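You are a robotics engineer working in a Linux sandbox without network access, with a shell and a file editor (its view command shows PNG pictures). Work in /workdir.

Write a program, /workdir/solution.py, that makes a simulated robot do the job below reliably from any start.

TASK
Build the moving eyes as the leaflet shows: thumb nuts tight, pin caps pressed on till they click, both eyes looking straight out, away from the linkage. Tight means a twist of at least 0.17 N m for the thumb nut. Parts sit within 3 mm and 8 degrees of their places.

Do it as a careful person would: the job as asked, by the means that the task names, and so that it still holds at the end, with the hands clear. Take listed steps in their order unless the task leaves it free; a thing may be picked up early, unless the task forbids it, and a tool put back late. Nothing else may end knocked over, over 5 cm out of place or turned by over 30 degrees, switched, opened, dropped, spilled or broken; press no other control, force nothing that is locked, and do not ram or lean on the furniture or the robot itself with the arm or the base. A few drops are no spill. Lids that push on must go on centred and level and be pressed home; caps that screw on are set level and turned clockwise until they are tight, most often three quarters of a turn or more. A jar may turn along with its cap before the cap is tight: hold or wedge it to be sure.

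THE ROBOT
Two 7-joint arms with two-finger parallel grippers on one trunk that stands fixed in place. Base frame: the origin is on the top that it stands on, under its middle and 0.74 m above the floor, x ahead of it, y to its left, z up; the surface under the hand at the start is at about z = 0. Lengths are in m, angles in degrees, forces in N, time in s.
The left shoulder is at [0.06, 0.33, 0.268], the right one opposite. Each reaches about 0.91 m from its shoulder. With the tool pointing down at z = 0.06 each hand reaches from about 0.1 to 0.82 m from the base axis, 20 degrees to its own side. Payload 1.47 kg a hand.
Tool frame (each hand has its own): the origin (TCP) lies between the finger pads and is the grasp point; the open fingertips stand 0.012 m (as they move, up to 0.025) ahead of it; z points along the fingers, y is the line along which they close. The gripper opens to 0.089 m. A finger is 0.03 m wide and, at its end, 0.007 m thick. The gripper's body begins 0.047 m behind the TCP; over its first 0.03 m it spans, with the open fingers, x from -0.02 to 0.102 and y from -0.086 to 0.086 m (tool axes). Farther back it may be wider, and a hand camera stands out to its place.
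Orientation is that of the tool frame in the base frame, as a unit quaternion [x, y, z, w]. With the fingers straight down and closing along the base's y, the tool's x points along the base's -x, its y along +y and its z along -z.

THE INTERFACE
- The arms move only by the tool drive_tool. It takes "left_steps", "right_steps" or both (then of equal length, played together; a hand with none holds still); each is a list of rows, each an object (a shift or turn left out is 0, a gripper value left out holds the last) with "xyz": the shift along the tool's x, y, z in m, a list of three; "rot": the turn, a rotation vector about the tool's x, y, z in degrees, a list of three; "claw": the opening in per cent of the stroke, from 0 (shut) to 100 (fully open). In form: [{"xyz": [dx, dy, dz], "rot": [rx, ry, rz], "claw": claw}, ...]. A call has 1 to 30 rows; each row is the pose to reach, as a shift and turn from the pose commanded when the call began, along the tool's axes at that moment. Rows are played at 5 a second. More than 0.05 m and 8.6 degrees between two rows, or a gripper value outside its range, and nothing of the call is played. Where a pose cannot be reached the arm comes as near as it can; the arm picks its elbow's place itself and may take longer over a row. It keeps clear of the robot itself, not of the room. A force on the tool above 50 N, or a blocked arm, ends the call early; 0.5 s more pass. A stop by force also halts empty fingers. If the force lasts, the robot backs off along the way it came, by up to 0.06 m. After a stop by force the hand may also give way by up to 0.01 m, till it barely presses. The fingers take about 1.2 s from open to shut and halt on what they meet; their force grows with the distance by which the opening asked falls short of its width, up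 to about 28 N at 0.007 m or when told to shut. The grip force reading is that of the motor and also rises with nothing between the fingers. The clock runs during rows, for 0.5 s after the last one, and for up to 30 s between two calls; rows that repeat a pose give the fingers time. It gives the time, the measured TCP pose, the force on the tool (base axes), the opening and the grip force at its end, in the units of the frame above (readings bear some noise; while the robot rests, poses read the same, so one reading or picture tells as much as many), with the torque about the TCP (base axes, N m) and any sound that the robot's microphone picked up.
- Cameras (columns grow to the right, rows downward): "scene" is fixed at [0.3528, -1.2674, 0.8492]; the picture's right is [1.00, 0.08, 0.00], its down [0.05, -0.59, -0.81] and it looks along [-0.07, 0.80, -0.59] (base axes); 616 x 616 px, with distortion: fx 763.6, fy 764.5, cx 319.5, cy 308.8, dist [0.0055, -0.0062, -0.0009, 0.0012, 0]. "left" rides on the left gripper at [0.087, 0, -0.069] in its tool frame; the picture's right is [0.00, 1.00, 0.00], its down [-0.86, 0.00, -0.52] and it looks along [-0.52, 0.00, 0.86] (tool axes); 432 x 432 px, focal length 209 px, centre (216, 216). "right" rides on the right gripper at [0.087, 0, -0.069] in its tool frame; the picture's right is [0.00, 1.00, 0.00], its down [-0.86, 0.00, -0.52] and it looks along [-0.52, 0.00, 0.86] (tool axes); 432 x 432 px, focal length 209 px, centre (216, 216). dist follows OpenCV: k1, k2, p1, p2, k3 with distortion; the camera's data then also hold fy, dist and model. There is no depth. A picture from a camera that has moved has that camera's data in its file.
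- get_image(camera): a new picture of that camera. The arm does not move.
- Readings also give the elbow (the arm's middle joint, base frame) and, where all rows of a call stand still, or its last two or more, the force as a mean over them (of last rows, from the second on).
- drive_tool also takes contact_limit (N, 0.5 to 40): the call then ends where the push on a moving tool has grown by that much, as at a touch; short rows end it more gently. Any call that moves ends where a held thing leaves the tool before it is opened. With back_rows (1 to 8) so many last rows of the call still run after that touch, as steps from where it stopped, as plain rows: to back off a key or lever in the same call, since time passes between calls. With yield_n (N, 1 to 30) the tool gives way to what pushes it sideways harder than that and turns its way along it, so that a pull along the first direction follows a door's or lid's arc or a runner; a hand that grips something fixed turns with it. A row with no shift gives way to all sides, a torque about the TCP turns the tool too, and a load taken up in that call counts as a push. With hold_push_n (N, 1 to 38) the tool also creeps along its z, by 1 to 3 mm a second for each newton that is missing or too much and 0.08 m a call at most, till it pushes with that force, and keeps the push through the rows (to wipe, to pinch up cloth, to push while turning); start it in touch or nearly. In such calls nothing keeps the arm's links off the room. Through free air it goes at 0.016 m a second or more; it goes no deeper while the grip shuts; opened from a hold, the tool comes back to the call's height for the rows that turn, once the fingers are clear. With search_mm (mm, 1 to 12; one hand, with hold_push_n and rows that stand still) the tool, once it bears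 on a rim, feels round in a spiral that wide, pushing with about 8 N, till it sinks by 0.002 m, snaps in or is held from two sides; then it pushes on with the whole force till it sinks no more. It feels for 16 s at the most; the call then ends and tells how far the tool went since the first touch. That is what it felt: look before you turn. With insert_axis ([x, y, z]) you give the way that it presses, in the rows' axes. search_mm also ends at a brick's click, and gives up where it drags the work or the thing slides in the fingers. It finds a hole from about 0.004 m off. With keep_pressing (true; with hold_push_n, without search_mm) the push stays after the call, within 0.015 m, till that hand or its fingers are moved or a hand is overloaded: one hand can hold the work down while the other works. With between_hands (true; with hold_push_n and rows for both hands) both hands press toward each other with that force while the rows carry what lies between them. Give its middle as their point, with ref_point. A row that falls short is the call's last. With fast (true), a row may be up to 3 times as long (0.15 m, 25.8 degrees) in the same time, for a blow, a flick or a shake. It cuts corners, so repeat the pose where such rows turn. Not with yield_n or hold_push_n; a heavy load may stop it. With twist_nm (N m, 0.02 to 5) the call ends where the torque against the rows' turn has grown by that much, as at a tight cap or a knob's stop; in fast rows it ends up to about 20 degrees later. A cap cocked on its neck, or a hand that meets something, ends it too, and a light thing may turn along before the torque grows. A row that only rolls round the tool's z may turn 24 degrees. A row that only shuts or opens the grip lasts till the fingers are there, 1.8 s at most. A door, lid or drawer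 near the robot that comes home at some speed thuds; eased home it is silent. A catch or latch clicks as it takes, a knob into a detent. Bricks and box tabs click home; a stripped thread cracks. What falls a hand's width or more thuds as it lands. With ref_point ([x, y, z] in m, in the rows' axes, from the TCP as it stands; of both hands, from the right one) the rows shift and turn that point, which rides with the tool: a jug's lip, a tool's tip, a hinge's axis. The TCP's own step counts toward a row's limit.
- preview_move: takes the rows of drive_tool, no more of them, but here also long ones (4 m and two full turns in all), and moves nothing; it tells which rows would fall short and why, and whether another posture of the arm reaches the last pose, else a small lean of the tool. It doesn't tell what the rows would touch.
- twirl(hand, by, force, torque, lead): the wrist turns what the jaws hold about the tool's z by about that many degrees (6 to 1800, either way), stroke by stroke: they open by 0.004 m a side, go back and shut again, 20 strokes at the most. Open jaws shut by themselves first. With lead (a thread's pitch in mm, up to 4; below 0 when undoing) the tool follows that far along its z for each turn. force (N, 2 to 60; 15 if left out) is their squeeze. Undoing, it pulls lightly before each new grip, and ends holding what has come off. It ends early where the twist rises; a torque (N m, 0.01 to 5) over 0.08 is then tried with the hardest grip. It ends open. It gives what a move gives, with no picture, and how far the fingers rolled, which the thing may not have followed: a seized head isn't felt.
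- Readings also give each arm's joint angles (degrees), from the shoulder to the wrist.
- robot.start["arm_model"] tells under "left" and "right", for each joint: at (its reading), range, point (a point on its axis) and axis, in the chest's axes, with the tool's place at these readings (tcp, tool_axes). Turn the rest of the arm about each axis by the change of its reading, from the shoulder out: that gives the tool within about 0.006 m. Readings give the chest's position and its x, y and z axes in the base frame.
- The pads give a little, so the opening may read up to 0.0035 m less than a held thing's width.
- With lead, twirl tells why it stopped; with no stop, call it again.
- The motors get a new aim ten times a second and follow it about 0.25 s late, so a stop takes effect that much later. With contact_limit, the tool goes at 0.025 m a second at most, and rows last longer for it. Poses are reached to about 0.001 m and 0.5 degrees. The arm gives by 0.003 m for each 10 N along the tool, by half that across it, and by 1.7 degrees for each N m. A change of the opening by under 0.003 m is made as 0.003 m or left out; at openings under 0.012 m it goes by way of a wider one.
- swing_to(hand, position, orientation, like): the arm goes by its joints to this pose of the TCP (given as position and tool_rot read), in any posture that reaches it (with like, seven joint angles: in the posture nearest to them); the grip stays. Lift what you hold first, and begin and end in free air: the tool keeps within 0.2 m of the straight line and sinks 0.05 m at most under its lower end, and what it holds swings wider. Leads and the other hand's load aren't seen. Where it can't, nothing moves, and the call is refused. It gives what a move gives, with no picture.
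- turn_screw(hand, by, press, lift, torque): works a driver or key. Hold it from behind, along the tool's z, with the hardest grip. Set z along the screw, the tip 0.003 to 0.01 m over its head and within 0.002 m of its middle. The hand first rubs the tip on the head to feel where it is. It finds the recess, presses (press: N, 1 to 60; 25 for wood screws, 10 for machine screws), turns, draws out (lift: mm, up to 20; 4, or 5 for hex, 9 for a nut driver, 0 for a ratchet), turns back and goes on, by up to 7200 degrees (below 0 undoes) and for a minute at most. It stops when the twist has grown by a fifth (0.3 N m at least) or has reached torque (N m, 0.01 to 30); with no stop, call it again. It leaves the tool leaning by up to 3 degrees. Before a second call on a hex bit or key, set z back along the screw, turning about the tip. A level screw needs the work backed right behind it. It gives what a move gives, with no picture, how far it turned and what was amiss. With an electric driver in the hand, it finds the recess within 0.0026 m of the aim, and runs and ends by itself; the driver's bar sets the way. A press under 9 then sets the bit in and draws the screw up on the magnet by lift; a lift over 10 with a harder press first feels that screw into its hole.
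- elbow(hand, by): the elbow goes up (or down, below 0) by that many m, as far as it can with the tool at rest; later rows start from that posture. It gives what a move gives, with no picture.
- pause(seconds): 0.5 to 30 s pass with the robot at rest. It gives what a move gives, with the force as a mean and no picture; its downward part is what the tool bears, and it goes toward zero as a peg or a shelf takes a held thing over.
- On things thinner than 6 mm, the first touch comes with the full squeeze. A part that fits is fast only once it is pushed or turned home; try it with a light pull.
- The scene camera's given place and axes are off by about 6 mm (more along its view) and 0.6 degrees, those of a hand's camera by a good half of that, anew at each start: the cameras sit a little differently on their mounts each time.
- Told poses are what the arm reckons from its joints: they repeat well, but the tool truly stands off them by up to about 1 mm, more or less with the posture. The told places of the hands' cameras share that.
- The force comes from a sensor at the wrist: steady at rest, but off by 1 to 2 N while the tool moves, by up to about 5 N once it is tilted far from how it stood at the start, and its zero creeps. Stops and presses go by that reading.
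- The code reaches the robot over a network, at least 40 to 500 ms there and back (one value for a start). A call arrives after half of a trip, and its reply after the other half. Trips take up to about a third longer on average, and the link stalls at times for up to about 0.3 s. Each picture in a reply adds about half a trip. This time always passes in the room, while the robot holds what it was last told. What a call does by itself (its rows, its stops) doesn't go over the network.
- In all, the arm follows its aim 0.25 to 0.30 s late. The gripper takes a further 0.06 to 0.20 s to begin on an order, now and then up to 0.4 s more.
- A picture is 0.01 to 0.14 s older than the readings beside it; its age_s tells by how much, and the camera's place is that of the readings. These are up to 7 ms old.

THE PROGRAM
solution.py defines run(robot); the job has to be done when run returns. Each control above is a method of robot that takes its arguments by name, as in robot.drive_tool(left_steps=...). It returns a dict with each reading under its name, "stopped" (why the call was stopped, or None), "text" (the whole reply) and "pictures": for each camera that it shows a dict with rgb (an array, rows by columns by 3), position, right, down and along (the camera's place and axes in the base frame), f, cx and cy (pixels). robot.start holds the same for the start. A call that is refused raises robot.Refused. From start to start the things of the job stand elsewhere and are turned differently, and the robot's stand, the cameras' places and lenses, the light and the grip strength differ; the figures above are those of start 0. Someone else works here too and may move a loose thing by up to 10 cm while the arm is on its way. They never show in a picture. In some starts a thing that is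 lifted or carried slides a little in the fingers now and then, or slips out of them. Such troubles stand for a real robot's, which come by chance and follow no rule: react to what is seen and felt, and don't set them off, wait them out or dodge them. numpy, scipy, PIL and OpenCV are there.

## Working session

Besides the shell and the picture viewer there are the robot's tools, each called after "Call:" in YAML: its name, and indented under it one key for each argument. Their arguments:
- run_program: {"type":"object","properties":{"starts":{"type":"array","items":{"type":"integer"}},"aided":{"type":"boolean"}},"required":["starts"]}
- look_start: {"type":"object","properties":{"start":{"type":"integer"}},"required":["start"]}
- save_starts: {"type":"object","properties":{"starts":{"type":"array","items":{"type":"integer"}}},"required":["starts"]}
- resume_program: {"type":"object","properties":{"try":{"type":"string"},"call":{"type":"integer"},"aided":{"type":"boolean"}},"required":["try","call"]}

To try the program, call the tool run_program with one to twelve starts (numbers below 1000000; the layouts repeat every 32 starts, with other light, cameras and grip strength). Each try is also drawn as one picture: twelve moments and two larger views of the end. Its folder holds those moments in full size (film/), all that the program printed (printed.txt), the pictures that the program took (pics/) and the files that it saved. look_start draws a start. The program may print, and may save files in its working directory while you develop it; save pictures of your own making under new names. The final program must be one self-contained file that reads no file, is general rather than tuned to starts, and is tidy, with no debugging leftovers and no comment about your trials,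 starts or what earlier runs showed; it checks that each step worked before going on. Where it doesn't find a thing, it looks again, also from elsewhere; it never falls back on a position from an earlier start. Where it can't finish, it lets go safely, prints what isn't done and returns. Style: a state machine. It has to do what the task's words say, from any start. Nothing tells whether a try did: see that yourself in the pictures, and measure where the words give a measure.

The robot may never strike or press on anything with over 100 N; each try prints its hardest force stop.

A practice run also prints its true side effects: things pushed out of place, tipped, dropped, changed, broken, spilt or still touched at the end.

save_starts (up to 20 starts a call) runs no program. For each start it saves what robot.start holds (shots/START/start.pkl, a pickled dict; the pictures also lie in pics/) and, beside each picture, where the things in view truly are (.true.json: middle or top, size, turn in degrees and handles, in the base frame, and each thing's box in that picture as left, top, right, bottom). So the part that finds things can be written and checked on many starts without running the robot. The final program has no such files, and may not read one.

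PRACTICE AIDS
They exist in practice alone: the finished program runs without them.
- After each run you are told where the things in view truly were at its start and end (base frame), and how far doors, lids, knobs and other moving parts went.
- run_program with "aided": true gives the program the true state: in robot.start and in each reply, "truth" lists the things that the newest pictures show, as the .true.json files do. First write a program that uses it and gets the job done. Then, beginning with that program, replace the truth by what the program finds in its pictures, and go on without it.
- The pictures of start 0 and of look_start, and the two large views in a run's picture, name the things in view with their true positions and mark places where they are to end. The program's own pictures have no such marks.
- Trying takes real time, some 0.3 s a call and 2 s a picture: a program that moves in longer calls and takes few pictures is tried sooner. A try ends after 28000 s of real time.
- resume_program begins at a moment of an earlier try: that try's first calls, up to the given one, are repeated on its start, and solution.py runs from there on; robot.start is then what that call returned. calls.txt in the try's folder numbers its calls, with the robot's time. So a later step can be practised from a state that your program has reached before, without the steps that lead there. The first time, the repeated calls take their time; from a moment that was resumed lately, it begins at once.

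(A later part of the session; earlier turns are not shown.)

```bash
cd /workdir && cat src/l_plan.py src/la_rescue.py
```

```text
# ---------------------------------------------------------------- choosing grasps and viewpoints

PICK_OPENING, RELEASE_OPENING, SQUEEZE = 12 * MM, 8 * MM, 8 * MM
APPROACH = 0.075
MOST_LEAN_AT_SEAT = 22
LEANS = ((0,), (12, -12, 22, -22), (33, -33, 45, -45))
SKEWS = (0, 20, -20, 35, -35)
INSETS = (0, 9)
LEAST_SCORE = 0.004


def grasp_pose(kind, hold, turn, lean, inset):
    """The tool's pose in a part's frame. At turn 0 the camera is on its -x side; leaning pads take it near their low corner."""
    from_corner = 14 - 0.3 * abs(lean) + inset
    tips = max(kind.tips * (abs(lean) <= MOST_LEAN_AT_SEAT), 1.8 + from_corner * abs(math.sin(math.radians(lean))))
    aside = (16 - from_corner) * np.sign(lean)
    return downward(hold * MM, 0, tips * MM, turn) @ turned(y=lean) @ flat(aside * MM, 0, -finger_reach(kind.width * MM))


def rolled(T, degrees):
    """Tool poses from T on, rolled by up to so many degrees."""
    return [T @ turned(z=roll) for roll in range(0, degrees + 1, 30)]


def finger_gap(T, width, things):
    """The least gap between a hand and some (shape, pose)s, also where a pin points at a finger's face."""
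    fingers = finger_shape(round(width / MM))
    pins = [fingers.distance(carry(inverse(T) @ place, shape.corners)).min()
            for shape, place in things if isinstance(shape, Shape)]
    return min([hand_gap(T, width, things)] + pins)


@dataclasses.dataclass(eq=False)
class Move:
    """How a part is taken, and how it is turned at its place or on which free spot it is set down."""
    score: float
    part: Part
    hand: str
    hold: float
    turn: float
    lean: float
    skew: float = 0.0       # the fingers come down askew by so much and turn the part as they shut
    inset: float = 0.0      # leaning pads take it so much farther from their low corner
    seat_turn: float = 0.0
    spot: np.ndarray = None
    rest = np.eye(4)

    @property
    def grasp(self):
        return grasp_pose(self.part.kind, self.hold, self.turn, self.lean, self.inset)

    @property
    def pick(self):
        """The tool's pose in the base frame as the fingers begin to shut."""
        return self.part.pose @ grasp_pose(self.part.kind, self.hold, self.turn + self.skew, self.lean, self.inset)

    @property
    def width(self):
        return self.part.kind.width * MM

    @property
    def opening(self):
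        return self.width + 0.7 * abs(self.skew) * MM + PICK_OPENING


class Planner:
    """Chooses the hand, the grasp and, where one grasp cannot do both ends, a spot to change it."""

    def __init__(self, mover, bench):
        self.mover, self.bench = mover, bench
        self.failures = []

    def prospect(self, hand, T):
        """From 1 down to 0 at a pose in which this hand has already failed."""
        gaps = [apart(T, U) for failed, U in self.failures if failed == hand]
        return math.prod(1 - math.exp(-(distance / 0.04) ** 2) * (0.4 + 0.6 * math.exp(-(angle / 40) ** 2)) for distance, angle in gaps)

    def comfort(self, hand, T, width, things, wanted, above=None):
        """How well a hand fits in at a pose that it comes down to: from 1 down to 0, and 0 where it does not."""
        above = raised(T, APPROACH) if above is None else above
        checks = (lambda: (carry(T, hand_points(round(width / MM)))[:, 2].min() + 0.3 * MM) / MM,
                  lambda: self.mover.ease(hand, above, T), lambda: (hand_gap(T, width, self.bench.room) - MM) / 0.02,
                  lambda: (finger_gap(T, width, things) - 0.5 * MM) / wanted,
                  lambda: (min(hand_gap(U, width, self.bench.room) for U in between(T, above, 0.04)) - MM) / 0.02)
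        least = 1.0
        for check in checks:
            least = min(least, check())
            if least <= 0:
                return 0.0
        return least * self.prospect(hand, T)

    def at_table(self, move):
        """The comfort of taking a part where it lies."""
        things = self.bench.around(but=move.part) + self.bench.assembly()
        return self.comfort(move.hand, move.pick, move.opening, things, 0.01, backed(move.pick, APPROACH))

    def at_seat(self, move, seat):
        """The comfort of fitting a part; a nut needs room for the strokes of the wrist as well."""
        kind = move.part.kind
        T = raised(seat, (min(kind.proud, 2) + 3.5) * MM) @ turned(z=move.seat_turn) @ move.grasp
        if abs(move.lean) > MOST_LEAN_AT_SEAT * (kind is not NUT) or move.hold not in kind.holds or move.inset:
            return 0.0
        if kind is EYE and abs(wrap(move.turn - 180)) > 60:
            return 0.0
        if kind is NUT:
            return self.stroke(move.hand, T)[0]
        return self.comfort(move.hand, T, kind.width * MM + RELEASE_OPENING, self.bench.around(but=move.part) + self.bench.assembly(), 0.003)

    def stroke(self, hand, T, joints=None):
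        """The comfort and the length in degrees of the best stroke round a nut from a pose, in any posture or in the given one."""
        options, room = [(0.0, 60)], 1.0
        for length in range(0, 151, 30):
            poses = rolled(T, length)
            room = min(room, self.comfort(hand, poses[-1], NUT.width * MM + PICK_OPENING, self.bench.around(), 0.003))
            ease = self.mover.ease(hand, raised(T, APPROACH), *poses) if joints is None else self.mover.ease_from(hand, joints, poses)
            if min(room, ease) <= 0:
                break
            if length >= 60:
                options.append((min(room, ease) * length / 150, length))
        return max(options)

    def work(self, hand, T, kind):
        """The poses that the hand goes through as it fits a part at a pose."""
        return rolled(T, self.stroke(hand, T)[1] if kind is NUT else 0)

    def grasps(self, part, leans, awkward=False):
        """The moves by which a part can be taken, the best first; if awkward, also askew, by its ends or by its top."""
        kind, moves = part.kind, []
        turns, holds, skews, insets = range(0, 360, 15 if kind.round else 180), kind.holds, SKEWS[:1], INSETS[:1]
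        if awkward and kind.round:
            insets = INSETS
        elif awkward:
            end = round(kind.shape.corners[:, 0].max() / MM) - 15
            holds, skews = (*holds, end, -end), SKEWS
        for hand, *style in itertools.product(HANDS, holds, turns, leans, skews, insets):
            move = Move(0.0, part, hand, *style)
            move.score = self.at_table(move) * (1 - abs(move.lean) / 60) * (1 - abs(move.skew) / 48) * (1 - move.inset / 20)
            if move.score > LEAST_SCORE:
                moves.append(move)
        return sorted(moves, key=lambda move: -move.score)

    def direct(self, grasps, seat, known):
        """The best of these grasps that also fits the part, or None; known keeps the comforts at the seat."""
        best = None
        for grasp, seat_turn in ((grasp, turn) for grasp in grasps for turn in grasp.part.kind.like):
            if best and grasp.score < best.score:
                break
            move = dataclasses.replace(grasp, seat_turn=seat_turn)
            key = move.hand, move.lean, move.inset, move.hold * (-1 if seat_turn == 180 else 1), (move.turn + seat_turn) % 360
            if key not in known:
                known[key] = self.at_seat(move, seat)
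            move.score = min(move.score, known[key]) * (1 - self.awkwardness(move, seat))
            if known[key] > 0.03 and (best is None or move.score > best.score):
                best = move
        return best

    def awkwardness(self, move, seat):
        """A small cost for a wrist that is far turned, and for an iris that looks away from the camera."""
        shoulder = self.mover.rig.arms[move.hand]
        rolls = [wrap(yaw_of(T @ move.grasp) - shoulder.polar(T[:3, 3])[1])
                 for T in (move.part.pose, seat @ turned(z=move.seat_turn))]
        rolls = [wrap(roll - 180) for roll in rolls]
        cost = (abs(rolls[0]) + abs(rolls[1]) + abs(rolls[0] - rolls[1])) / 4000
        return cost + (abs(wrap(move.turn - 180)) / 300 if move.part.kind is EYE else 0.0)

    def free_spots(self, hands, near):
        """Bare spots with room around them that these hands reach well, the best first."""
        bench, cells = self.bench, self.bench.relief.cells[::2, ::2]
        bare = ndimage.distance_transform_edt(bench.relief.bare)[::2, ::2] * Relief.STEP
        cells, bare = cells[bare > 0.03], bare[bare > 0.03]
        room = np.min([shape.distance(carry(inverse(T), cells + UP * 5 * MM)) for shape, T in bench.clutter() + bench.room], axis=0)
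        radii = {hand: np.linalg.norm(cells[:, :2] - arm.shoulder[:2], axis=1) for hand, arm in self.mover.rig.arms.items()}
        reach = np.min([0.22 - abs(radii[hand] - 0.48) for hand in hands] + [radii[hand] - 0.2 for hand in HANDS] + [cells[:, 0] - 0.1], axis=0)
        scores = np.minimum(np.minimum(room, bare + 0.02), np.minimum(reach + 0.02, 0.085)) - 0.05 * np.linalg.norm(cells - near, axis=1)
        spots = []
        for cell in cells[np.argsort(-np.where((room > 0.035) & (reach > 0), scores, -1))][:((room > 0.035) & (reach > 0)).sum()]:
            if len(spots) < 6 and all(np.linalg.norm(cell - spot) > 0.07 for spot in spots):
                spots.append(cell)
        return spots

    def set_down(self, move, spot, yaw):
        """The move that leaves the part on a spot, scored by how well it goes there."""
        place = flat(*spot[:2], 0, yaw) @ move.rest
        things = self.bench.clutter() + self.bench.room
        outline = carry(place, move.part.kind.shape.corners) + UP * 5 * MM
        gap = min(shape.distance(carry(inverse(T), outline)).min() for shape, T in things if T is not move.part.pose)
        comfort = self.comfort(move.hand, place @ move.grasp, move.opening, self.bench.around(but=move.part) + self.bench.assembly(), 0.01)
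        return dataclasses.replace(move, spot=place, score=min(move.score, comfort, gap / 0.025))

    def relay(self, grasps, seat, known, leans):
        """The best move that sets a part down where a second grasp can fit it, or None."""
        firsts = [move for hand in HANDS for move in [move for move in grasps if move.hand == hand][:1]]
        best = None
        for first, hands in ((first, {first.hand, hand}) for first in firsts for hand in HANDS):
            for spot in self.free_spots(hands, first.part.pose[:3, 3])[:3]:
                for move in sorted((self.set_down(first, spot, yaw) for yaw in range(0, 360, 30)), key=lambda move: -move.score):
                    if move.score < (1.15 * best.score if best else LEAST_SCORE):
                        break
                    there = dataclasses.replace(first.part, pose=move.spot)
                    onward = self.direct(self.grasps(there, leans), seat, known)
                    if onward and (best is None or min(move.score, onward.score) > best.score):
                        best = dataclasses.replace(move, score=min(move.score, onward.score))
                    if first.part.kind.like is ANY_TURN:
                        break
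                if best and best.score > 0.7 * first.score:
                    return best
        return best

    def choose(self, step):
        """The best move toward a step, or None. Plain grasps are weighed first, and awkward ones only at need."""
        seat, known = self.bench.plate @ self.bench.seat(step), {}
        parts = sorted((part for part in self.bench.loose if part.kind is step.kind), key=lambda part: -part.trust)
        grasps, moves = {part: [] for part in parts}, []
        for leans in LEANS[:2]:
            for part in parts:
                grasps[part] = sorted(grasps[part] + self.grasps(part, leans), key=lambda move: -move.score)
                moves += filter(None, [self.direct(grasps[part], seat, known)])
                if any(move.score > 0.45 and move.part.merit > 0.5 for move in moves):
                    return max(moves, key=lambda move: move.score + move.part.trust)
        for part in parts:
            if not grasps[part] or grasps[part][0].score < 0.4:
                grasps[part] = self.grasps(part, sum(LEANS, ()), awkward=True)
                moves += filter(None, [self.direct(grasps[part], seat, known)])
            relay = self.relay(grasps[part], seat, known, LEANS[0]) or self.relay(grasps[part], seat, known, LEANS[1])
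            if relay:
                moves.append(dataclasses.replace(relay, score=0.6 * relay.score))
        return max(moves, key=lambda move: move.score, default=None)


class Scout:
    """Chooses where a camera should look next: at what was seen least, and where a part went missing."""

    def __init__(self, mover, bench):
        self.mover, self.bench = mover, bench
        cells = table_grid(0.03, -0.02, 0.86, -0.72, 0.72).reshape(-1, 3)
        behind = carry(inverse(bench.floor), cells)[:, 1]
        reach = np.min([np.linalg.norm(cells[:, :2] - arm.shoulder[:2], axis=1) for arm in mover.rig.arms.values()], axis=0)
        self.cells = cells[(behind < 0.09) & (behind > -0.55) & (reach > 0.09) & (reach < 0.78)]
        self.wanted = np.ones(len(self.cells))
        self.stations = [station for hand in HANDS for station in self.stations_of(hand)]

    def in_sight(self, camera, spheres):
        """Which cells lie well within the picture from a camera pose, near and not behind the spheres."""
        x, y, z = carry(inverse(camera), self.cells).T
        across, down = abs(x) / np.maximum(z, 1e-3), y / np.maximum(z, 1e-3)
        rays = self.cells - camera[:3, 3]
        distances, offsets = np.linalg.norm(rays, axis=1), spheres[:, :3] - camera[:3, 3]
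        along = rays / distances[:, None] @ offsets.T
        behind = ((offsets ** 2).sum(1) - along ** 2 < (spheres[:, 3] + 0.01) ** 2) & (along > 0) & (along < distances[:, None])
        framed = (across < 0.92) & (down > -0.92) & ((down < 0.15) | ((down < 0.55) & (across < 0.3)))
        return framed & (distances < 0.5) & ~behind.any(1)

    def stations_of(self, hand):
        """Yields (hand, pose, cells in sight) for high poses all over an arm's reach."""
        arm = self.mover.rig.arms[hand]
        for radius, bearing, roll in itertools.product((0.3, 0.43, 0.56), range(-90, 91, 20), (45, 110, 180, 250, 315)):
            T = flat(*arm.shoulder[:2], 0, bearing) @ downward(radius, 0, 0.29, roll)
            if hand_gap(T, STROKE, self.bench.room) > 0.025 and self.mover.ease(hand, T) > 0.4:
                spheres = np.vstack([self.mover.rivals[hand], links(arm.spheres(self.mover.posture(hand, T)[1]), last=4)])
                yield hand, T, self.in_sight(T @ NOMINAL_MOUNT, spheres)

    def close_ups(self, point):
        """(hand, pose, line of sight, worth) for the poses that show a point from near by."""
        things, options = self.bench.clutter(), []
        for hand, yaw, (back, height) in itertools.product(HANDS, range(0, 360, 30), ((0.04, 0.12), (0.07, 0.17), (0.15, 0.2), (-0.15, 0.17))):
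            T = flat(*point[:2], 0, yaw) @ downward(-back, 0, height)
            if hand_gap(T, STROKE, self.bench.room + things) > 0.02 and (ease := self.mover.ease(hand, T)) > 0.15:
                options.append((hand, T, unit(point - (T @ NOMINAL_MOUNT)[:3, 3]), min(ease, 0.5) - height - 0.5 * abs(back)))
        return options

    def note(self, view):
        seen = self.in_sight(view.camera, view.robot)
        seen[seen] = view.unhidden(self.cells[seen], self.bench.room + self.bench.assembly())
        self.wanted[seen] *= 0.01

    def doubt(self, point, radius):
        """Asks for new looks around a point."""
        self.wanted = np.maximum(self.wanted, 3 * np.exp(-(np.linalg.norm(self.cells[:, :2] - point[:2], axis=1) / radius) ** 2))

    def next_station(self, least=0.0):
        """Takes the most telling station off the list; None if none would show so many wanted cells."""
        weights = self.wanted * ~np.any([shape.distance(carry(inverse(T), self.cells + UP * MM)) < 0
                                         for shape, T in self.bench.room + self.bench.assembly()[:1]], axis=0)
        if self.bench.plate is not None:
            weights = weights * np.clip((0.75 - np.linalg.norm(self.cells - self.bench.plate[:3, 3], axis=1)) / 0.25, 0.02, 1)
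        gains = [weights[seen].sum() for _, _, seen in self.stations]
        if not gains or max(gains) <= least:
            return None
        worths = [(gain > least) * gain * (0.4 if self.mover.parked(hand) else 1) for gain, (hand, _, _) in zip(gains, self.stations)]
        hand, T, seen = self.stations.pop(int(np.argmax(worths)))
        self.wanted[seen] *= 0.6
        return hand, T


# ---------------------------------------------------------------- standing a fallen part up

@dataclasses.dataclass(eq=False)
class Rescue:
    """How a part that lies anyhow is taken, and in which pose it is let go."""
    score: float
    part: Part
    pick: np.ndarray
    width: float
    rest: np.ndarray        # its pose over the spot as it is let go
    hand: str = None
    spot: np.ndarray = None

    @property
    def grasp(self):
        return inverse(self.part.pose) @ self.pick

    @property
    def opening(self):
        return self.width + RELEASE_OPENING


def pinches(part):
    """Yields the nearly level lines along which a part can be pinched, with its width there and the points that bear."""
    kind, up = part.kind, part.pose[2, :3]
    body = np.vstack([solid.corners for solid in kind.shape.solids[:2 if kind is MOTOR else 1]])
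    low, high = body.min(0), body.max(0)
    ticks = [np.linspace(a + MM, b - MM, round((b - a) / (2 * MM))) for a, b in zip(low, high)]
    options = [(axis, high[k] - low[k], itertools.product(*ticks[:k], [(low[k] + high[k]) / 2], *ticks[k + 1:]))
               for k, axis in enumerate(np.eye(3))]
    if kind.round:
        waist = [kind.shape.solids[0].centre] if kind is EYE else [UP * z for z in ticks[2]]
        angles = math.atan2(up[0], -up[1]) + np.radians(np.arange(0, 180, 20))
        options = [(np.array([math.cos(a), math.sin(a), 0]), kind.width * MM, waist) for a in angles] + options[2:] * (kind is SPACER)
    for axis, width, points in options:
        if abs(axis @ up) < (0.3 if kind.round else 0.6) and width < STROKE - RELEASE_OPENING:
            yield part.pose[:3, :3] @ axis, width, carry(part.pose, list(points))


def clutches(line, width, points, hand, floor):
    """Yields tool poses that shut along a line on these points and keep the hand over a level, each with how firm it holds."""
    reach, anchors = finger_reach(width), []
    for point in sorted(points, key=lambda point: np.linalg.norm(point - points.mean(0))):
        if all(np.linalg.norm(point - anchor) > 0.3 * np.ptp(points, axis=0).max() for anchor in anchors):
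            anchors.append(point)
    down = unit(line * line[2] - UP)
    for y, lean, anchor, aside, depth in itertools.product((line, -line), (-42, *range(-30, 71, 10)), anchors, (-12, -7, 0, 7, 12), (2, 5, 9)):
        T = pose(anchor, np.c_[np.cross(y, down), y, down]) @ turned(y=lean) @ flat(aside * MM, 0, depth * MM - reach)
        T = raised(T, max(0.0, floor + 1.5 * MM - carry(T, hand)[:, 2].min()))
        x, _, z = carry(inverse(T), points).T
        inside = np.sort(np.minimum(0.015 - abs(x), reach - z))[-3:]
        yield T, np.clip(inside.mean() / (4 * MM), 0, 1) ** 0.5 * (1 - abs(x.mean()) / 0.2)


def landings(part, line):
    """Turns that bring a part toward upright before it is let go, and for each what it is worth once the part has settled."""
    corners = carry(pose(axes=part.pose[:3, :3]), part.kind.shape.corners - part.kind.middle)
    aside = unit(np.cross(line, UP))
    axes = [unit(np.cross(part.pose[:3, 2], UP) + 1e-6 * line)] if tilt_of(part.pose) < 160 else [line, -line, aside, -aside]
    turns, worths = [], []
    for axis in axes:
        angles = tilt_of(part.pose) % 3 + np.arange(-30, 151, 3)
        R = Rotation.from_rotvec(np.outer(angles, axis), degrees=True).as_matrix()
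        heights = np.pad(-(R[:, 2] @ corners.T).min(1), 1, constant_values=1.0)
        rests = np.arange(len(angles))
        for _ in angles:
            rests += np.argmin([heights[rests + 1], heights[rests], heights[rests + 2]], axis=0).choose([0, -1, 1])
        tilts = np.degrees(np.arccos(np.clip(R[rests, 2] @ part.pose[:3, 2], -1, 1)))
        gained = tilt_of(part.pose) - tilts
        worth = np.where(tilts < 10, 1.0, np.where(gained > 40, 0.02 if part.kind is EYE else 0.5, 0.02 * (gained > -10)))
        turns.append(R)
        worth = np.mean([ndimage.minimum_filter1d(worth, size) for size in (3, 5, 7, 9)], axis=0)
        worths.append(worth * np.clip(1 - abs(angles - angles[rests]) / 80, 0, 1))
    turns = np.vstack(turns)
    return turns, np.concatenate(worths), (turns[:, 2] @ corners.T).min(1)


def rescues(part):
    """The ways to take a part and let it go low over the table, judged by the hand's own shape alone; the best first."""
    middle, options = carry(part.pose, part.kind.middle), []
    for line, width, points in pinches(part):
        hand = hand_points(round((width + RELEASE_OPENING) / MM))
        hand = hand[ConvexHull(hand).vertices]
        turns, worths, feet = landings(part, line)
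        for T, firmness in clutches(line, width, points, hand, max(0.0, carry(part.pose, part.kind.shape.corners)[:, 2].min())):
            if firmness > 0.6:
                falls = np.maximum(feet - (turns[:, 2] @ (carry(T, hand) - middle).T).min(1) + 1.5 * MM, 0)
                leans = np.degrees(np.arccos(np.clip(-turns[:, 2] @ T[:3, 2], -1, 1)))
                scores = worths * np.exp(-falls / 0.014) * (falls < 0.025) * (leans < 75) * (1 - leans / 200)
                k = scores.argmax()
                rest = pose(UP * (falls[k] - feet[k]), turns[k] @ part.pose[:3, :3]) @ pose(-part.kind.middle)
                options.append(Rescue(scores[k] * firmness * (1 - (180 - tilt_of(T)) / 200), part, T, width, rest))
    return sorted((option for option in options if option.score > 0.01), key=lambda option: -option.score)


def plan_rescue(planner, part):
    """The best rescue that an arm can make among the things that stand around, or None."""
    bench, best = planner.bench, None
    things = bench.around(but=part) + bench.assembly()
    spots = {hand: planner.free_spots([hand], part.pose[:3, 3])[:4] for hand in HANDS}
    for option in rescues(part)[:2500]:
        if best and option.score < 1.2 * best.score:
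            break
        room = (finger_gap(option.pick, option.opening, things + [(part.kind.shape, part.pose)]) - 0.5 * MM) / (2 * MM)
        if option.score * min(room, 1.0) <= (1.1 * best.score if best else 0.0):
            continue
        for hand in HANDS:
            comfort = planner.comfort(hand, option.pick, option.opening, [], MM, backed(option.pick, APPROACH))
            move = dataclasses.replace(option, hand=hand, score=min(room, comfort))
            for spot, yaw in itertools.product(spots[hand], range(0, 360, 45)):
                if option.score * math.sqrt(move.score) <= (1.1 * best.score if best else 0.0):
                    break
                found = planner.set_down(move, spot, yaw)
                found.score = option.score * math.sqrt(max(found.score, 0.0))
                if found.score > (best.score if best else 0.0):
                    best = found
    return best
```

```bash
cd /workdir && cat runs/031_start48/printed.txt | cut -c1-170 | uniq -c | head -90; cat rec.py | head -80
```

```text
      4 strap, approach: the motor strap is not where it was
      1 second nut, grasp: the thumb nut is not where it was
      1 second nut, carry: the right hand has no way to [ 0.274 -0.36   0.138]
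      1 second nut, carry: the right hand has no way to [ 0.283 -0.37   0.138]
      1 second nut, carry: the right hand has no way to [ 0.248 -0.406  0.098]
      1 second nut, carry: the right hand has no way to [ 0.286 -0.382  0.097]
      1 second nut, carry: the right hand has no way to [ 0.261 -0.356  0.138]
      1 second nut, carry: the right hand has no way to [ 0.239 -0.396  0.138]
      1 second nut, set_down: the part slipped out of the right hand
      1 second nut, approach: the thumb nut is not where it was
      1 second nut, carry: the right hand has no way to [ 0.262 -0.409  0.097]
      1 second nut, carry: the right hand has no way to [ 0.236 -0.371  0.138]
      1 second nut, run_down: the nut is not on its stud
     21 first spacer, tighten: the second nut does not get tight
      1 Giving up: too many tries have failed.
      1 Not done: first spacer, second spacer, first lever, second lever, crank, tie bar, link, first lever's cap, second lever's cap, tie bar's cap, crank's 
      1 real 5674s robot 4369s calls 1359 pics 183

# ---- development recorder
import pickle as _pickle, time as _time, traceback as _tb
LOG=[]; TAG=['']; EXTRA={}; EVENTS=[]; JOB=[None]
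np.set_printoptions(precision=4,suppress=True,linewidth=200)
_view_of=Rig.view_of
def _rec_view(self,hand,picture):
    v=_view_of(self,hand,picture); j=JOB[0]
    LOG.append(dict(tag=TAG[0],hand=hand,pic=dict(picture),tool=v.tool,mount=v.mount,width=v.width,robot=v.robot,t=self.state['t'],truth=getattr(self.robot,'truth',None),n=getattr(self.robot,'n',0),before=_snap(j)))
    v.index=len(LOG)-1
    return v
Rig.view_of=_rec_view
def _snap(j):
    if j is None or j.bench is None: return None
    b=j.bench; m=j.move
    return dict(plate=b.plate,fitted={k:p.pose.copy() for k,p in b.fitted.items()},loose=[(p.kind.name,p.pose.copy(),p.merit,p.range) for p in b.loose],in_hand=j.in_hand,missing=j.missing and (j.missing.kind.name,j.missing.origin,list(j.missing.examined),j.missing.found and (j.missing.found.pose,j.missing.found.merit)),step=j.step and j.step.name,
        move=m and dict(kind=m.part.kind.name,pose=m.part.pose.copy(),hand=m.hand,**{a:getattr(m,a,None) for a in ('hold','turn','lean','seat_turn')},pick=m.pick,spot=m.spot,score=m.score),
        room=[(s.corners[:,0].min(),s.corners[:,0].max()) for s,_ in b.room[:-2]],mounts=dict(j.rig.mounts),tools={h:j.rig.tool(h) for h in HANDS})
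class Proxy:
    def __init__(s,r):
        s._r=r; s.start=r.start; s.Refused=r.Refused; s.truth=r.start.get('truth'); s.n=0; s.calls=[]
    def __getattr__(s,name):
        f=getattr(s._r,name)
        def g(**k):
            o=f(**k); s.n+=1
            if o.get('truth'): s.truth=o['truth']
            s.calls.append((s.n,name,k,{a:b for a,b in o.items() if a!='pictures'},TAG[0]))
            return o
        return g
def _wrap(name):
    f=getattr(Job,name)
    def g(self):
        TAG[0]=f"{STEPS.index(self.step) if self.step else 17}:{name}"; t0=_time.time(); c0=_time.process_time(); n0=self.rig.robot.n; out=None
        try:
            out=f(self); return out
        except Exception as e:
            out=repr(e); raise
        finally: EVENTS.append(dict(tag=TAG[0],out=str(out),n0=n0,n=self.rig.robot.n,real=_time.time()-t0,cpu=_time.process_time()-c0,t=self.rig.state['t'],views=len(LOG),snap=_snap(self)))
    setattr(Job,name,g)
for _s in State:
    if _s.name!='END': _wrap(_s.name.lower())
_print=print; PRINTS=[]
def print(*a):
    t=' '.join(map(str,a)); PRINTS.append((TAG[0],t))
    if not t.endswith('is in its place.') or ',' in t: _print(t[:150])
def run(robot):
    p=Proxy(robot); t0=_time.time()
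    try:
        JOB[0]=Job(p); JOB[0].run()
    finally:
        j=JOB[0]
        if j and j.bench: EXTRA.update(floor=j.bench.floor,tints=j.bench.tints,clear=np.packbits(j.bench.relief.clear),bare=j.bench.relief.bare,gaps=j.bench.gaps)
        _pickle.dump(dict(views=LOG,calls=p.calls,events=EVENTS,prints=PRINTS,start={k:v for k,v in robot.start.items() if k!='pictures'},extra=EXTRA),open('log.pkl','wb'))
        _print(f'real {_time.time()-t0:.0f}s robot {j.rig.state["t"]:.0f}s calls {p.n} pics {len(LOG)}')
```

```bash
cd /workdir && cat src/e_vision.py | sed -n 60,230p; cat src/j_table.py | sed -n 60,150p
```

```text
    def slopes(self):
        """Per pixel, the colour gradient's square: along columns less along rows, mixed term, and sum."""
        dx = cv2.Sobel(self.colour, cv2.CV_32F, 1, 0, scale=1 / 8)
        dy = cv2.Sobel(self.colour, cv2.CV_32F, 0, 1, scale=1 / 8)
        return np.dstack([(dx * dx - dy * dy).sum(2), 2 * (dx * dy).sum(2), (dx * dx + dy * dy).sum(2)])

    def grain(self):
        """Per pixel, the edge's direction as cosine and sine of twice its angle, scaled by its clearness."""
        slopes = cv2.GaussianBlur(self.slopes, (0, 0), 0.8)
        return slopes[..., :2] / (slopes[..., 2:] + EDGE_CONTRAST ** 2)

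    def cover(self, shape, T, grow=0):
        """A mask of the pixels that a shape covers, grown by so many pixels."""
        mask = np.zeros(self.rgb.shape[:2], np.uint8)
        for solid in shape.solids:
            local = carry(inverse(self.camera) @ T, solid.corners)
            if local[:, 2].min() < 0.01:
                front, back = local[local[:, 2] > 0.01], local[local[:, 2] <= 0.01]
                cuts = [a + (b - a) * (a[2] - 0.01) / (a[2] - b[2]) for a in front for b in back]
                local = np.vstack([front, *cuts])
            if len(local):
                cv2.fillConvexPoly(mask, cv2.convexHull(np.round(self.pixels(local) * 4).astype(np.int32)), 1, shift=2)
        return grown(mask, grow)

    def blocked(self):
        """A mask of the pixels that the robot itself may cover."""
        rows, columns = np.mgrid[:self.rgb.shape[0]:2, :self.rgb.shape[1]:2]
        rays = self.rays(np.dstack([columns, rows]))
        rays /= np.linalg.norm(rays, axis=2, keepdims=True)
        offsets = self.robot[:, :3] - self.eye
        along = rays @ offsets.T
        hit = ((along > 0) & ((offsets ** 2).sum(1) - along ** 2 < (self.robot[:, 3] + 4 * MM) ** 2)).any(2)
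        mask = cv2.resize((hit | (rows >= GRIPPER_ROW)).astype(np.uint8), self.rgb.shape[1::-1], interpolation=cv2.INTER_NEAREST)
        return (mask > 0) | self.cover(finger_shape(round(self.width / MM)), self.tool, 3) | self.cover(*POLE_FOOT, 2)

    def unhidden(self, points, others=()):
        """Which points are in the picture and not behind the fingers or the other (shape, pose)s."""
        seen = self.inside(self.project(points))
        for shape, T in [(finger_shape(round(self.width / MM)), self.tool), *others]:
            back = inverse(T)
            if seen.any():
                seen[seen] = ~shape.hides(carry(back, self.eye), carry(back, points[seen]), 0.3 * MM)
        return seen


def visible_edges(view, shape, T, others=()):
    """The edge samples of a shape at pose T that show in a view."""
    eye = carry(inverse(T), view.eye)
    samples = shape.samples(eye)
    samples = samples[shape.facing(samples, eye)]
    samples = samples[view.unhidden(carry(T, samples[:, :3]), others)]
    return samples[~shape.hides(eye, samples[:, :3], -0.12 * MM)]


def edge_geometry(view, samples, T):
    """Camera-frame points, pixels, unit normals in the picture and weights of edge samples."""
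    to_camera = inverse(view.camera) @ T
    local = carry(to_camera, samples[:, :3])
    pixels = view.pixels(local)
    along = view.pixels(local + samples[:, 3:6] @ to_camera[:3, :3].T) - pixels
    length = np.linalg.norm(along, axis=1) + 1e-9
    normals = np.c_[-along[:, 1], along[:, 0]] / length[:, None]
    return local, pixels, normals, samples[:, 12] * np.minimum(length / 3, 1.0)


def edge_profiles(view, samples, T, reach):
    """Looks across each edge, so many pixels far, for the picture's edges.

    Returns per sample a row of offsets in pixels, how clearly an edge shows at each (0 to 1),
    the offset's rates by a step of the shape and by a step of the camera, and a weight.
    """
    local, pixels, normals, weights = edge_geometry(view, samples, T)
    offsets = np.arange(-reach - 1.0, reach + 1.01, 0.5)
    across = pixels[:, None] + offsets[:, None] * normals[:, None]
    aside = np.c_[normals[:, 1], -normals[:, 0]][:, None]
    profile = sum(view.sample(view.colour, across + k * aside) for k in (-1, 0, 1)) / 3
    slope = np.linalg.norm(profile[:, 2:] - profile[:, :-2], axis=2)
    before, here, after = slope[:, :-2], slope[:, 1:-1], slope[:, 2:]
    clear = here ** 2 / (here ** 2 + EDGE_CONTRAST ** 2) * ((here >= before) & (here > after))
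    found = offsets[2:-2] + np.clip(0.25 * (before - after) / np.minimum(before - 2 * here + after, -1e-9), -0.25, 0.25)
    rate = np.c_[normals, -(normals * local[:, :2]).sum(1) / local[:, 2]] * (view.f / local[:, 2:])
    own = rate @ (inverse(view.camera) @ T)[:3, :3]
    return found, clear, np.c_[own, np.cross(samples[:, :3], own)], -np.c_[rate, np.cross(local, rate)], weights


def match_edges(view, samples, T, reach):
    """As edge_profiles, with only the likeliest edge for each sample."""
    found, clear, *rest = edge_profiles(view, samples, T, reach)
    pick = np.arange(len(found)), (clear * np.exp(-(found / (reach + 0.5)) ** 2)).argmax(1)
    return found[pick], clear[pick], *rest


def robust(offsets, reach):
    return 1 / (1 + (offsets / max(0.45, 0.3 * reach)) ** 2) ** 2


def spread(x, y, z, roll, pitch, yaw):
    """Standard deviations of a pose, from mm and degrees."""
    return np.r_[np.array([x, y, z]) * MM, np.radians([roll, pitch, yaw])]


def step_between(A, B):
    shift, turn = difference(A, B)
    return np.r_[shift, np.radians(turn)]


def best_shift(views, samples, T, stiffness, guess):
    """The small level shift at which the most edges coincide with the picture's; it tells close, parallel edges apart."""
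    ticks = np.linspace(-2.5, 2.5, 15) * min(np.linalg.norm(view.eye - T[:3, 3]) / view.f for view in views)
    shifts = np.array(list(itertools.product(ticks, ticks)))
    away = shifts + step_between(guess, T)[:2]
    scores = -0.5 * (away @ stiffness * away).sum(1)
    bins = np.arange(-4, 4.1, 0.25)
    for view, seen in zip(views, samples):
        if len(seen):
            found, clear, J, _, weights = edge_profiles(view, seen[::1 + len(seen) // 500], T, 4)
            table = (clear[..., None] * np.exp(-((found[..., None] - bins) / 0.7) ** 2)).max(1)
            index = np.clip(np.round((shifts @ J[:, :2].T - bins[0]) / 0.25), 0, len(bins) - 1).astype(int)
            scores += table[np.arange(len(table)), index] @ weights
    return flat(*shifts[scores.argmax()])


def fit(views, shape, guess, sigma, others=(), frame=None):
    """Refines a pose by the edges in the views; returns it and the share of edges found.

    The guess may be off by sigma, in its own axes or in those of a frame.
    """
    axes = np.kron(np.eye(2), np.eye(3) if frame is None else guess[:3, :3].T @ frame[:3, :3])
    T, stiffness, support = guess, axes / sigma ** 2 @ axes.T, 0.0
    for count, reach in enumerate((4, 3, 2, 1.5, 1.5, 1.5)):
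        if count in (0, 3):
            samples = [visible_edges(view, shape, T, others) for view in views]
        if count == 3:
            T = T @ best_shift(views, samples, T, stiffness[:2, :2], guess)
        normal = stiffness.copy()
        pull = -normal @ step_between(guess, T)
        found = total = 0.0
        for view, seen in zip(views, samples):
            if len(seen):
                offsets, clear, J, _, weights = match_edges(view, seen, T, reach)
                w = weights * clear * robust(offsets, reach)
                normal += (J.T * w) @ J
                pull += (J.T * w) @ offsets
                found += (weights * clear * np.exp(-(offsets / 1.2) ** 2)).sum()
                total += weights.sum()
        T = T @ nudge(np.linalg.solve(normal, pull))
        support = found / (total + 1.0)
    return T, support


def sweep(views, shape, T, span, step, turns=(0,), others=()):
    """Tries a pose at level shifts within a span and at some turns; returns the best and its score."""
    ticks = np.arange(-round(span / step), round(span / step) + 1) * step
    shifts = np.array([(x, y, 0) for x in ticks for y in ticks])
    best = T, -1.0
    for turn in turns:
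        posed = flat(*T[:3, 3], turn) @ pose(axes=T[:3, :3])
        scores, total = np.zeros(len(shifts)), 3.0
        for view in views:
            samples = visible_edges(view, shape, posed, others)
            samples = samples[::1 + len(samples) // 400]
            if len(samples):
                local, _, (nx, ny), weights = (part.T if k == 2 else part for k, part in enumerate(edge_geometry(view, samples, posed)))
                grain = view.sample(view.grain, view.pixels(local + (shifts @ view.camera[:3, :3])[:, None]))
                scores += grain[..., 0] @ (weights * (nx * nx - ny * ny)) + grain[..., 1] @ (weights * 2 * nx * ny)
                total += weights.sum()
        if scores.max() / total > best[1]:
            best = pose(shifts[scores.argmax()]) @ posed, scores.max() / total
    return best
                if self.table[grown(mask, 4) & ~grown(mask, 2)].mean() > 0.45:
                    yield mask, points


def foot_line(views, tints, floor):
    """The floor frame, refined by where the bare table ends at the leaflets."""
    rims = []
    for view in views:
        scene = Scene(view, tints[view.hand], floor, view.blocked)
        points = view.on_level(pixel_grid(view)[grown(scene.table, 1) & ~scene.table & ~view.blocked], 0.0)
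        rims.append(points[(abs(carry(inverse(floor), points)[:, 1]) < 0.03) & (np.linalg.norm(points - view.eye, axis=1) < 0.6)])
    refined, count = leaning_plane(np.vstack(rims), yaw_of(floor) + np.arange(-4, 4.1, 0.2), 1.5 * MM)
    return refined if count > 150 else floor


# ---------------------------------------------------------------- telling the parts

@dataclasses.dataclass(eq=False)
class Part:
    """A part as it was seen."""
    kind: Kind
    pose: np.ndarray
    merit: float = 1.0      # how well its model matched, from 0 to 1
    range: float = 0.0      # how far it was from the camera

    @property
    def trust(self):
        return self.merit - 0.6 * self.range


def paint_misfit(kind, contrast):
    """How far colours, given against the table's, lie from a kind's paint; a glint bleaches metal."""
    paint, (darkest, lightest), light = np.array(kind.paint[:2]), kind.paint[2:], contrast[..., 0]
    glint = (light > 0.3) & (kind in (NUT, STRAP))
    share = np.clip(contrast[..., 1:] @ paint / (paint @ paint + 1e-9), np.where(glint, 0.0, 0.4), 1.5)
    return np.maximum(np.linalg.norm(contrast[..., 1:] - share[..., None] * paint, axis=-1),
                      0.5 * np.maximum(darkest - light, light - lightest))


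def toward_iris(view, T, others=()):
    """An eyeball's pose, turned about its own axis to where the picture shows the green iris."""
    ball = EYE.shape.solids[0]
    around, up = np.meshgrid(np.radians(np.arange(0, 360, 3)), np.radians(np.arange(-30, 80, 3)))
    normals = np.dstack([np.cos(up) * np.cos(around), np.cos(up) * np.sin(around), np.sin(up)]).reshape(-1, 3)
    points = carry(T, ball.centre + ball.radius * normals)
    sight = view.eye - points
    facing = (normals @ T[:3, :3].T * sight).sum(1) / np.linalg.norm(sight, axis=1)
    weights = np.cos(up).ravel() * facing * (facing > 0.2) * view.unhidden(points, others)
    if not weights.any():
        return T
    colour = view.sample(view.colour, view.project(points))
    colour = colour - np.median(colour[weights > 0], axis=0)
    iris = np.clip(np.maximum(-colour[:, 1] / 0.08, -colour[:, 0] - 0.3), 0, 1) - 0.4
    turns = np.arange(0, 360, 2)
    gazes = np.c_[np.cos(np.radians(turns)), np.sin(np.radians(turns)), np.zeros(len(turns))]
    scores = (gazes @ normals.T > 0.85) @ (weights * iris) - 0.01 * gazes @ unit(carry(inverse(T), view.eye))
    return T @ turned(z=turns[scores.argmax()])


def seek(view, kind, guess, others=(), turns=(-4, -2, 0, 2, 4)):
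    """Finds an upright part within some millimetres of a guess; returns its pose and the share of its edges found."""
    sigma = spread(2, 2, 0.01, 0.01, 0.01, 0.01 if kind.like is ANY_TURN else 5)
    step = np.clip(np.linalg.norm(view.eye - guess[:3, 3]) / 150, MM, 1.5 * MM)
    T, _ = sweep([view], kind.shape, guess, 7.5 * MM, step, (0,) if kind.round else turns, others)
    T, support = fit([view], kind.shape, T, sigma, others)
    if kind is CRANK:
        T, support = fit([view], kind.shape, sweep([view], kind.shape, T, MM, 0.5 * MM, range(0, 360, 8), others)[0], sigma, others)
    elif kind is EYE:
        T, support = fit([view], kind.shape, toward_iris(view, T, others), sigma, others)
    return flat(*T[:2, 3], guess[2, 3], yaw_of(T)), support


def recognise(scene, mask, points):
    """The part that best explains a patch, or None."""
    view, best = scene.view, None
    _, sides, heading = cv2.minAreaRect((points[:, :2] / MM).astype(np.float32))
    heading += 90 * (sides[1] > sides[0])
    for kind in KINDS:
        length = np.ptp(kind.shape.corners[:, 0]) / MM
        if paint_misfit(kind, scene.contrast[mask].mean(0)) > 0.075 or not 0.6 * length < max(sides) < 1.2 * length + 28:
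            continue
        middle = view.on_level([columns.mean(), rows.mean()], 0.4 * kind.height)
        turns = (-9, -4, 0, 4, 9, 171, 176, 180, 184, 189)[:10 // len(kind.like)]
        T, support = seek(view, kind, flat(*middle[:2], 0, heading), turns=turns)
        cover = view.cover(kind.shape, T)
        overlap = (cover & mask).sum() / ((cover & ~scene.hidden) | mask).sum()
        merit = support * overlap * (cover & ~scene.hidden).sum() / max(cover.sum(), 1)
        if best is None or merit > best.merit:
            best = Part(kind, T, merit, np.linalg.norm(view.eye - T[:3, 3]))
    return best
```

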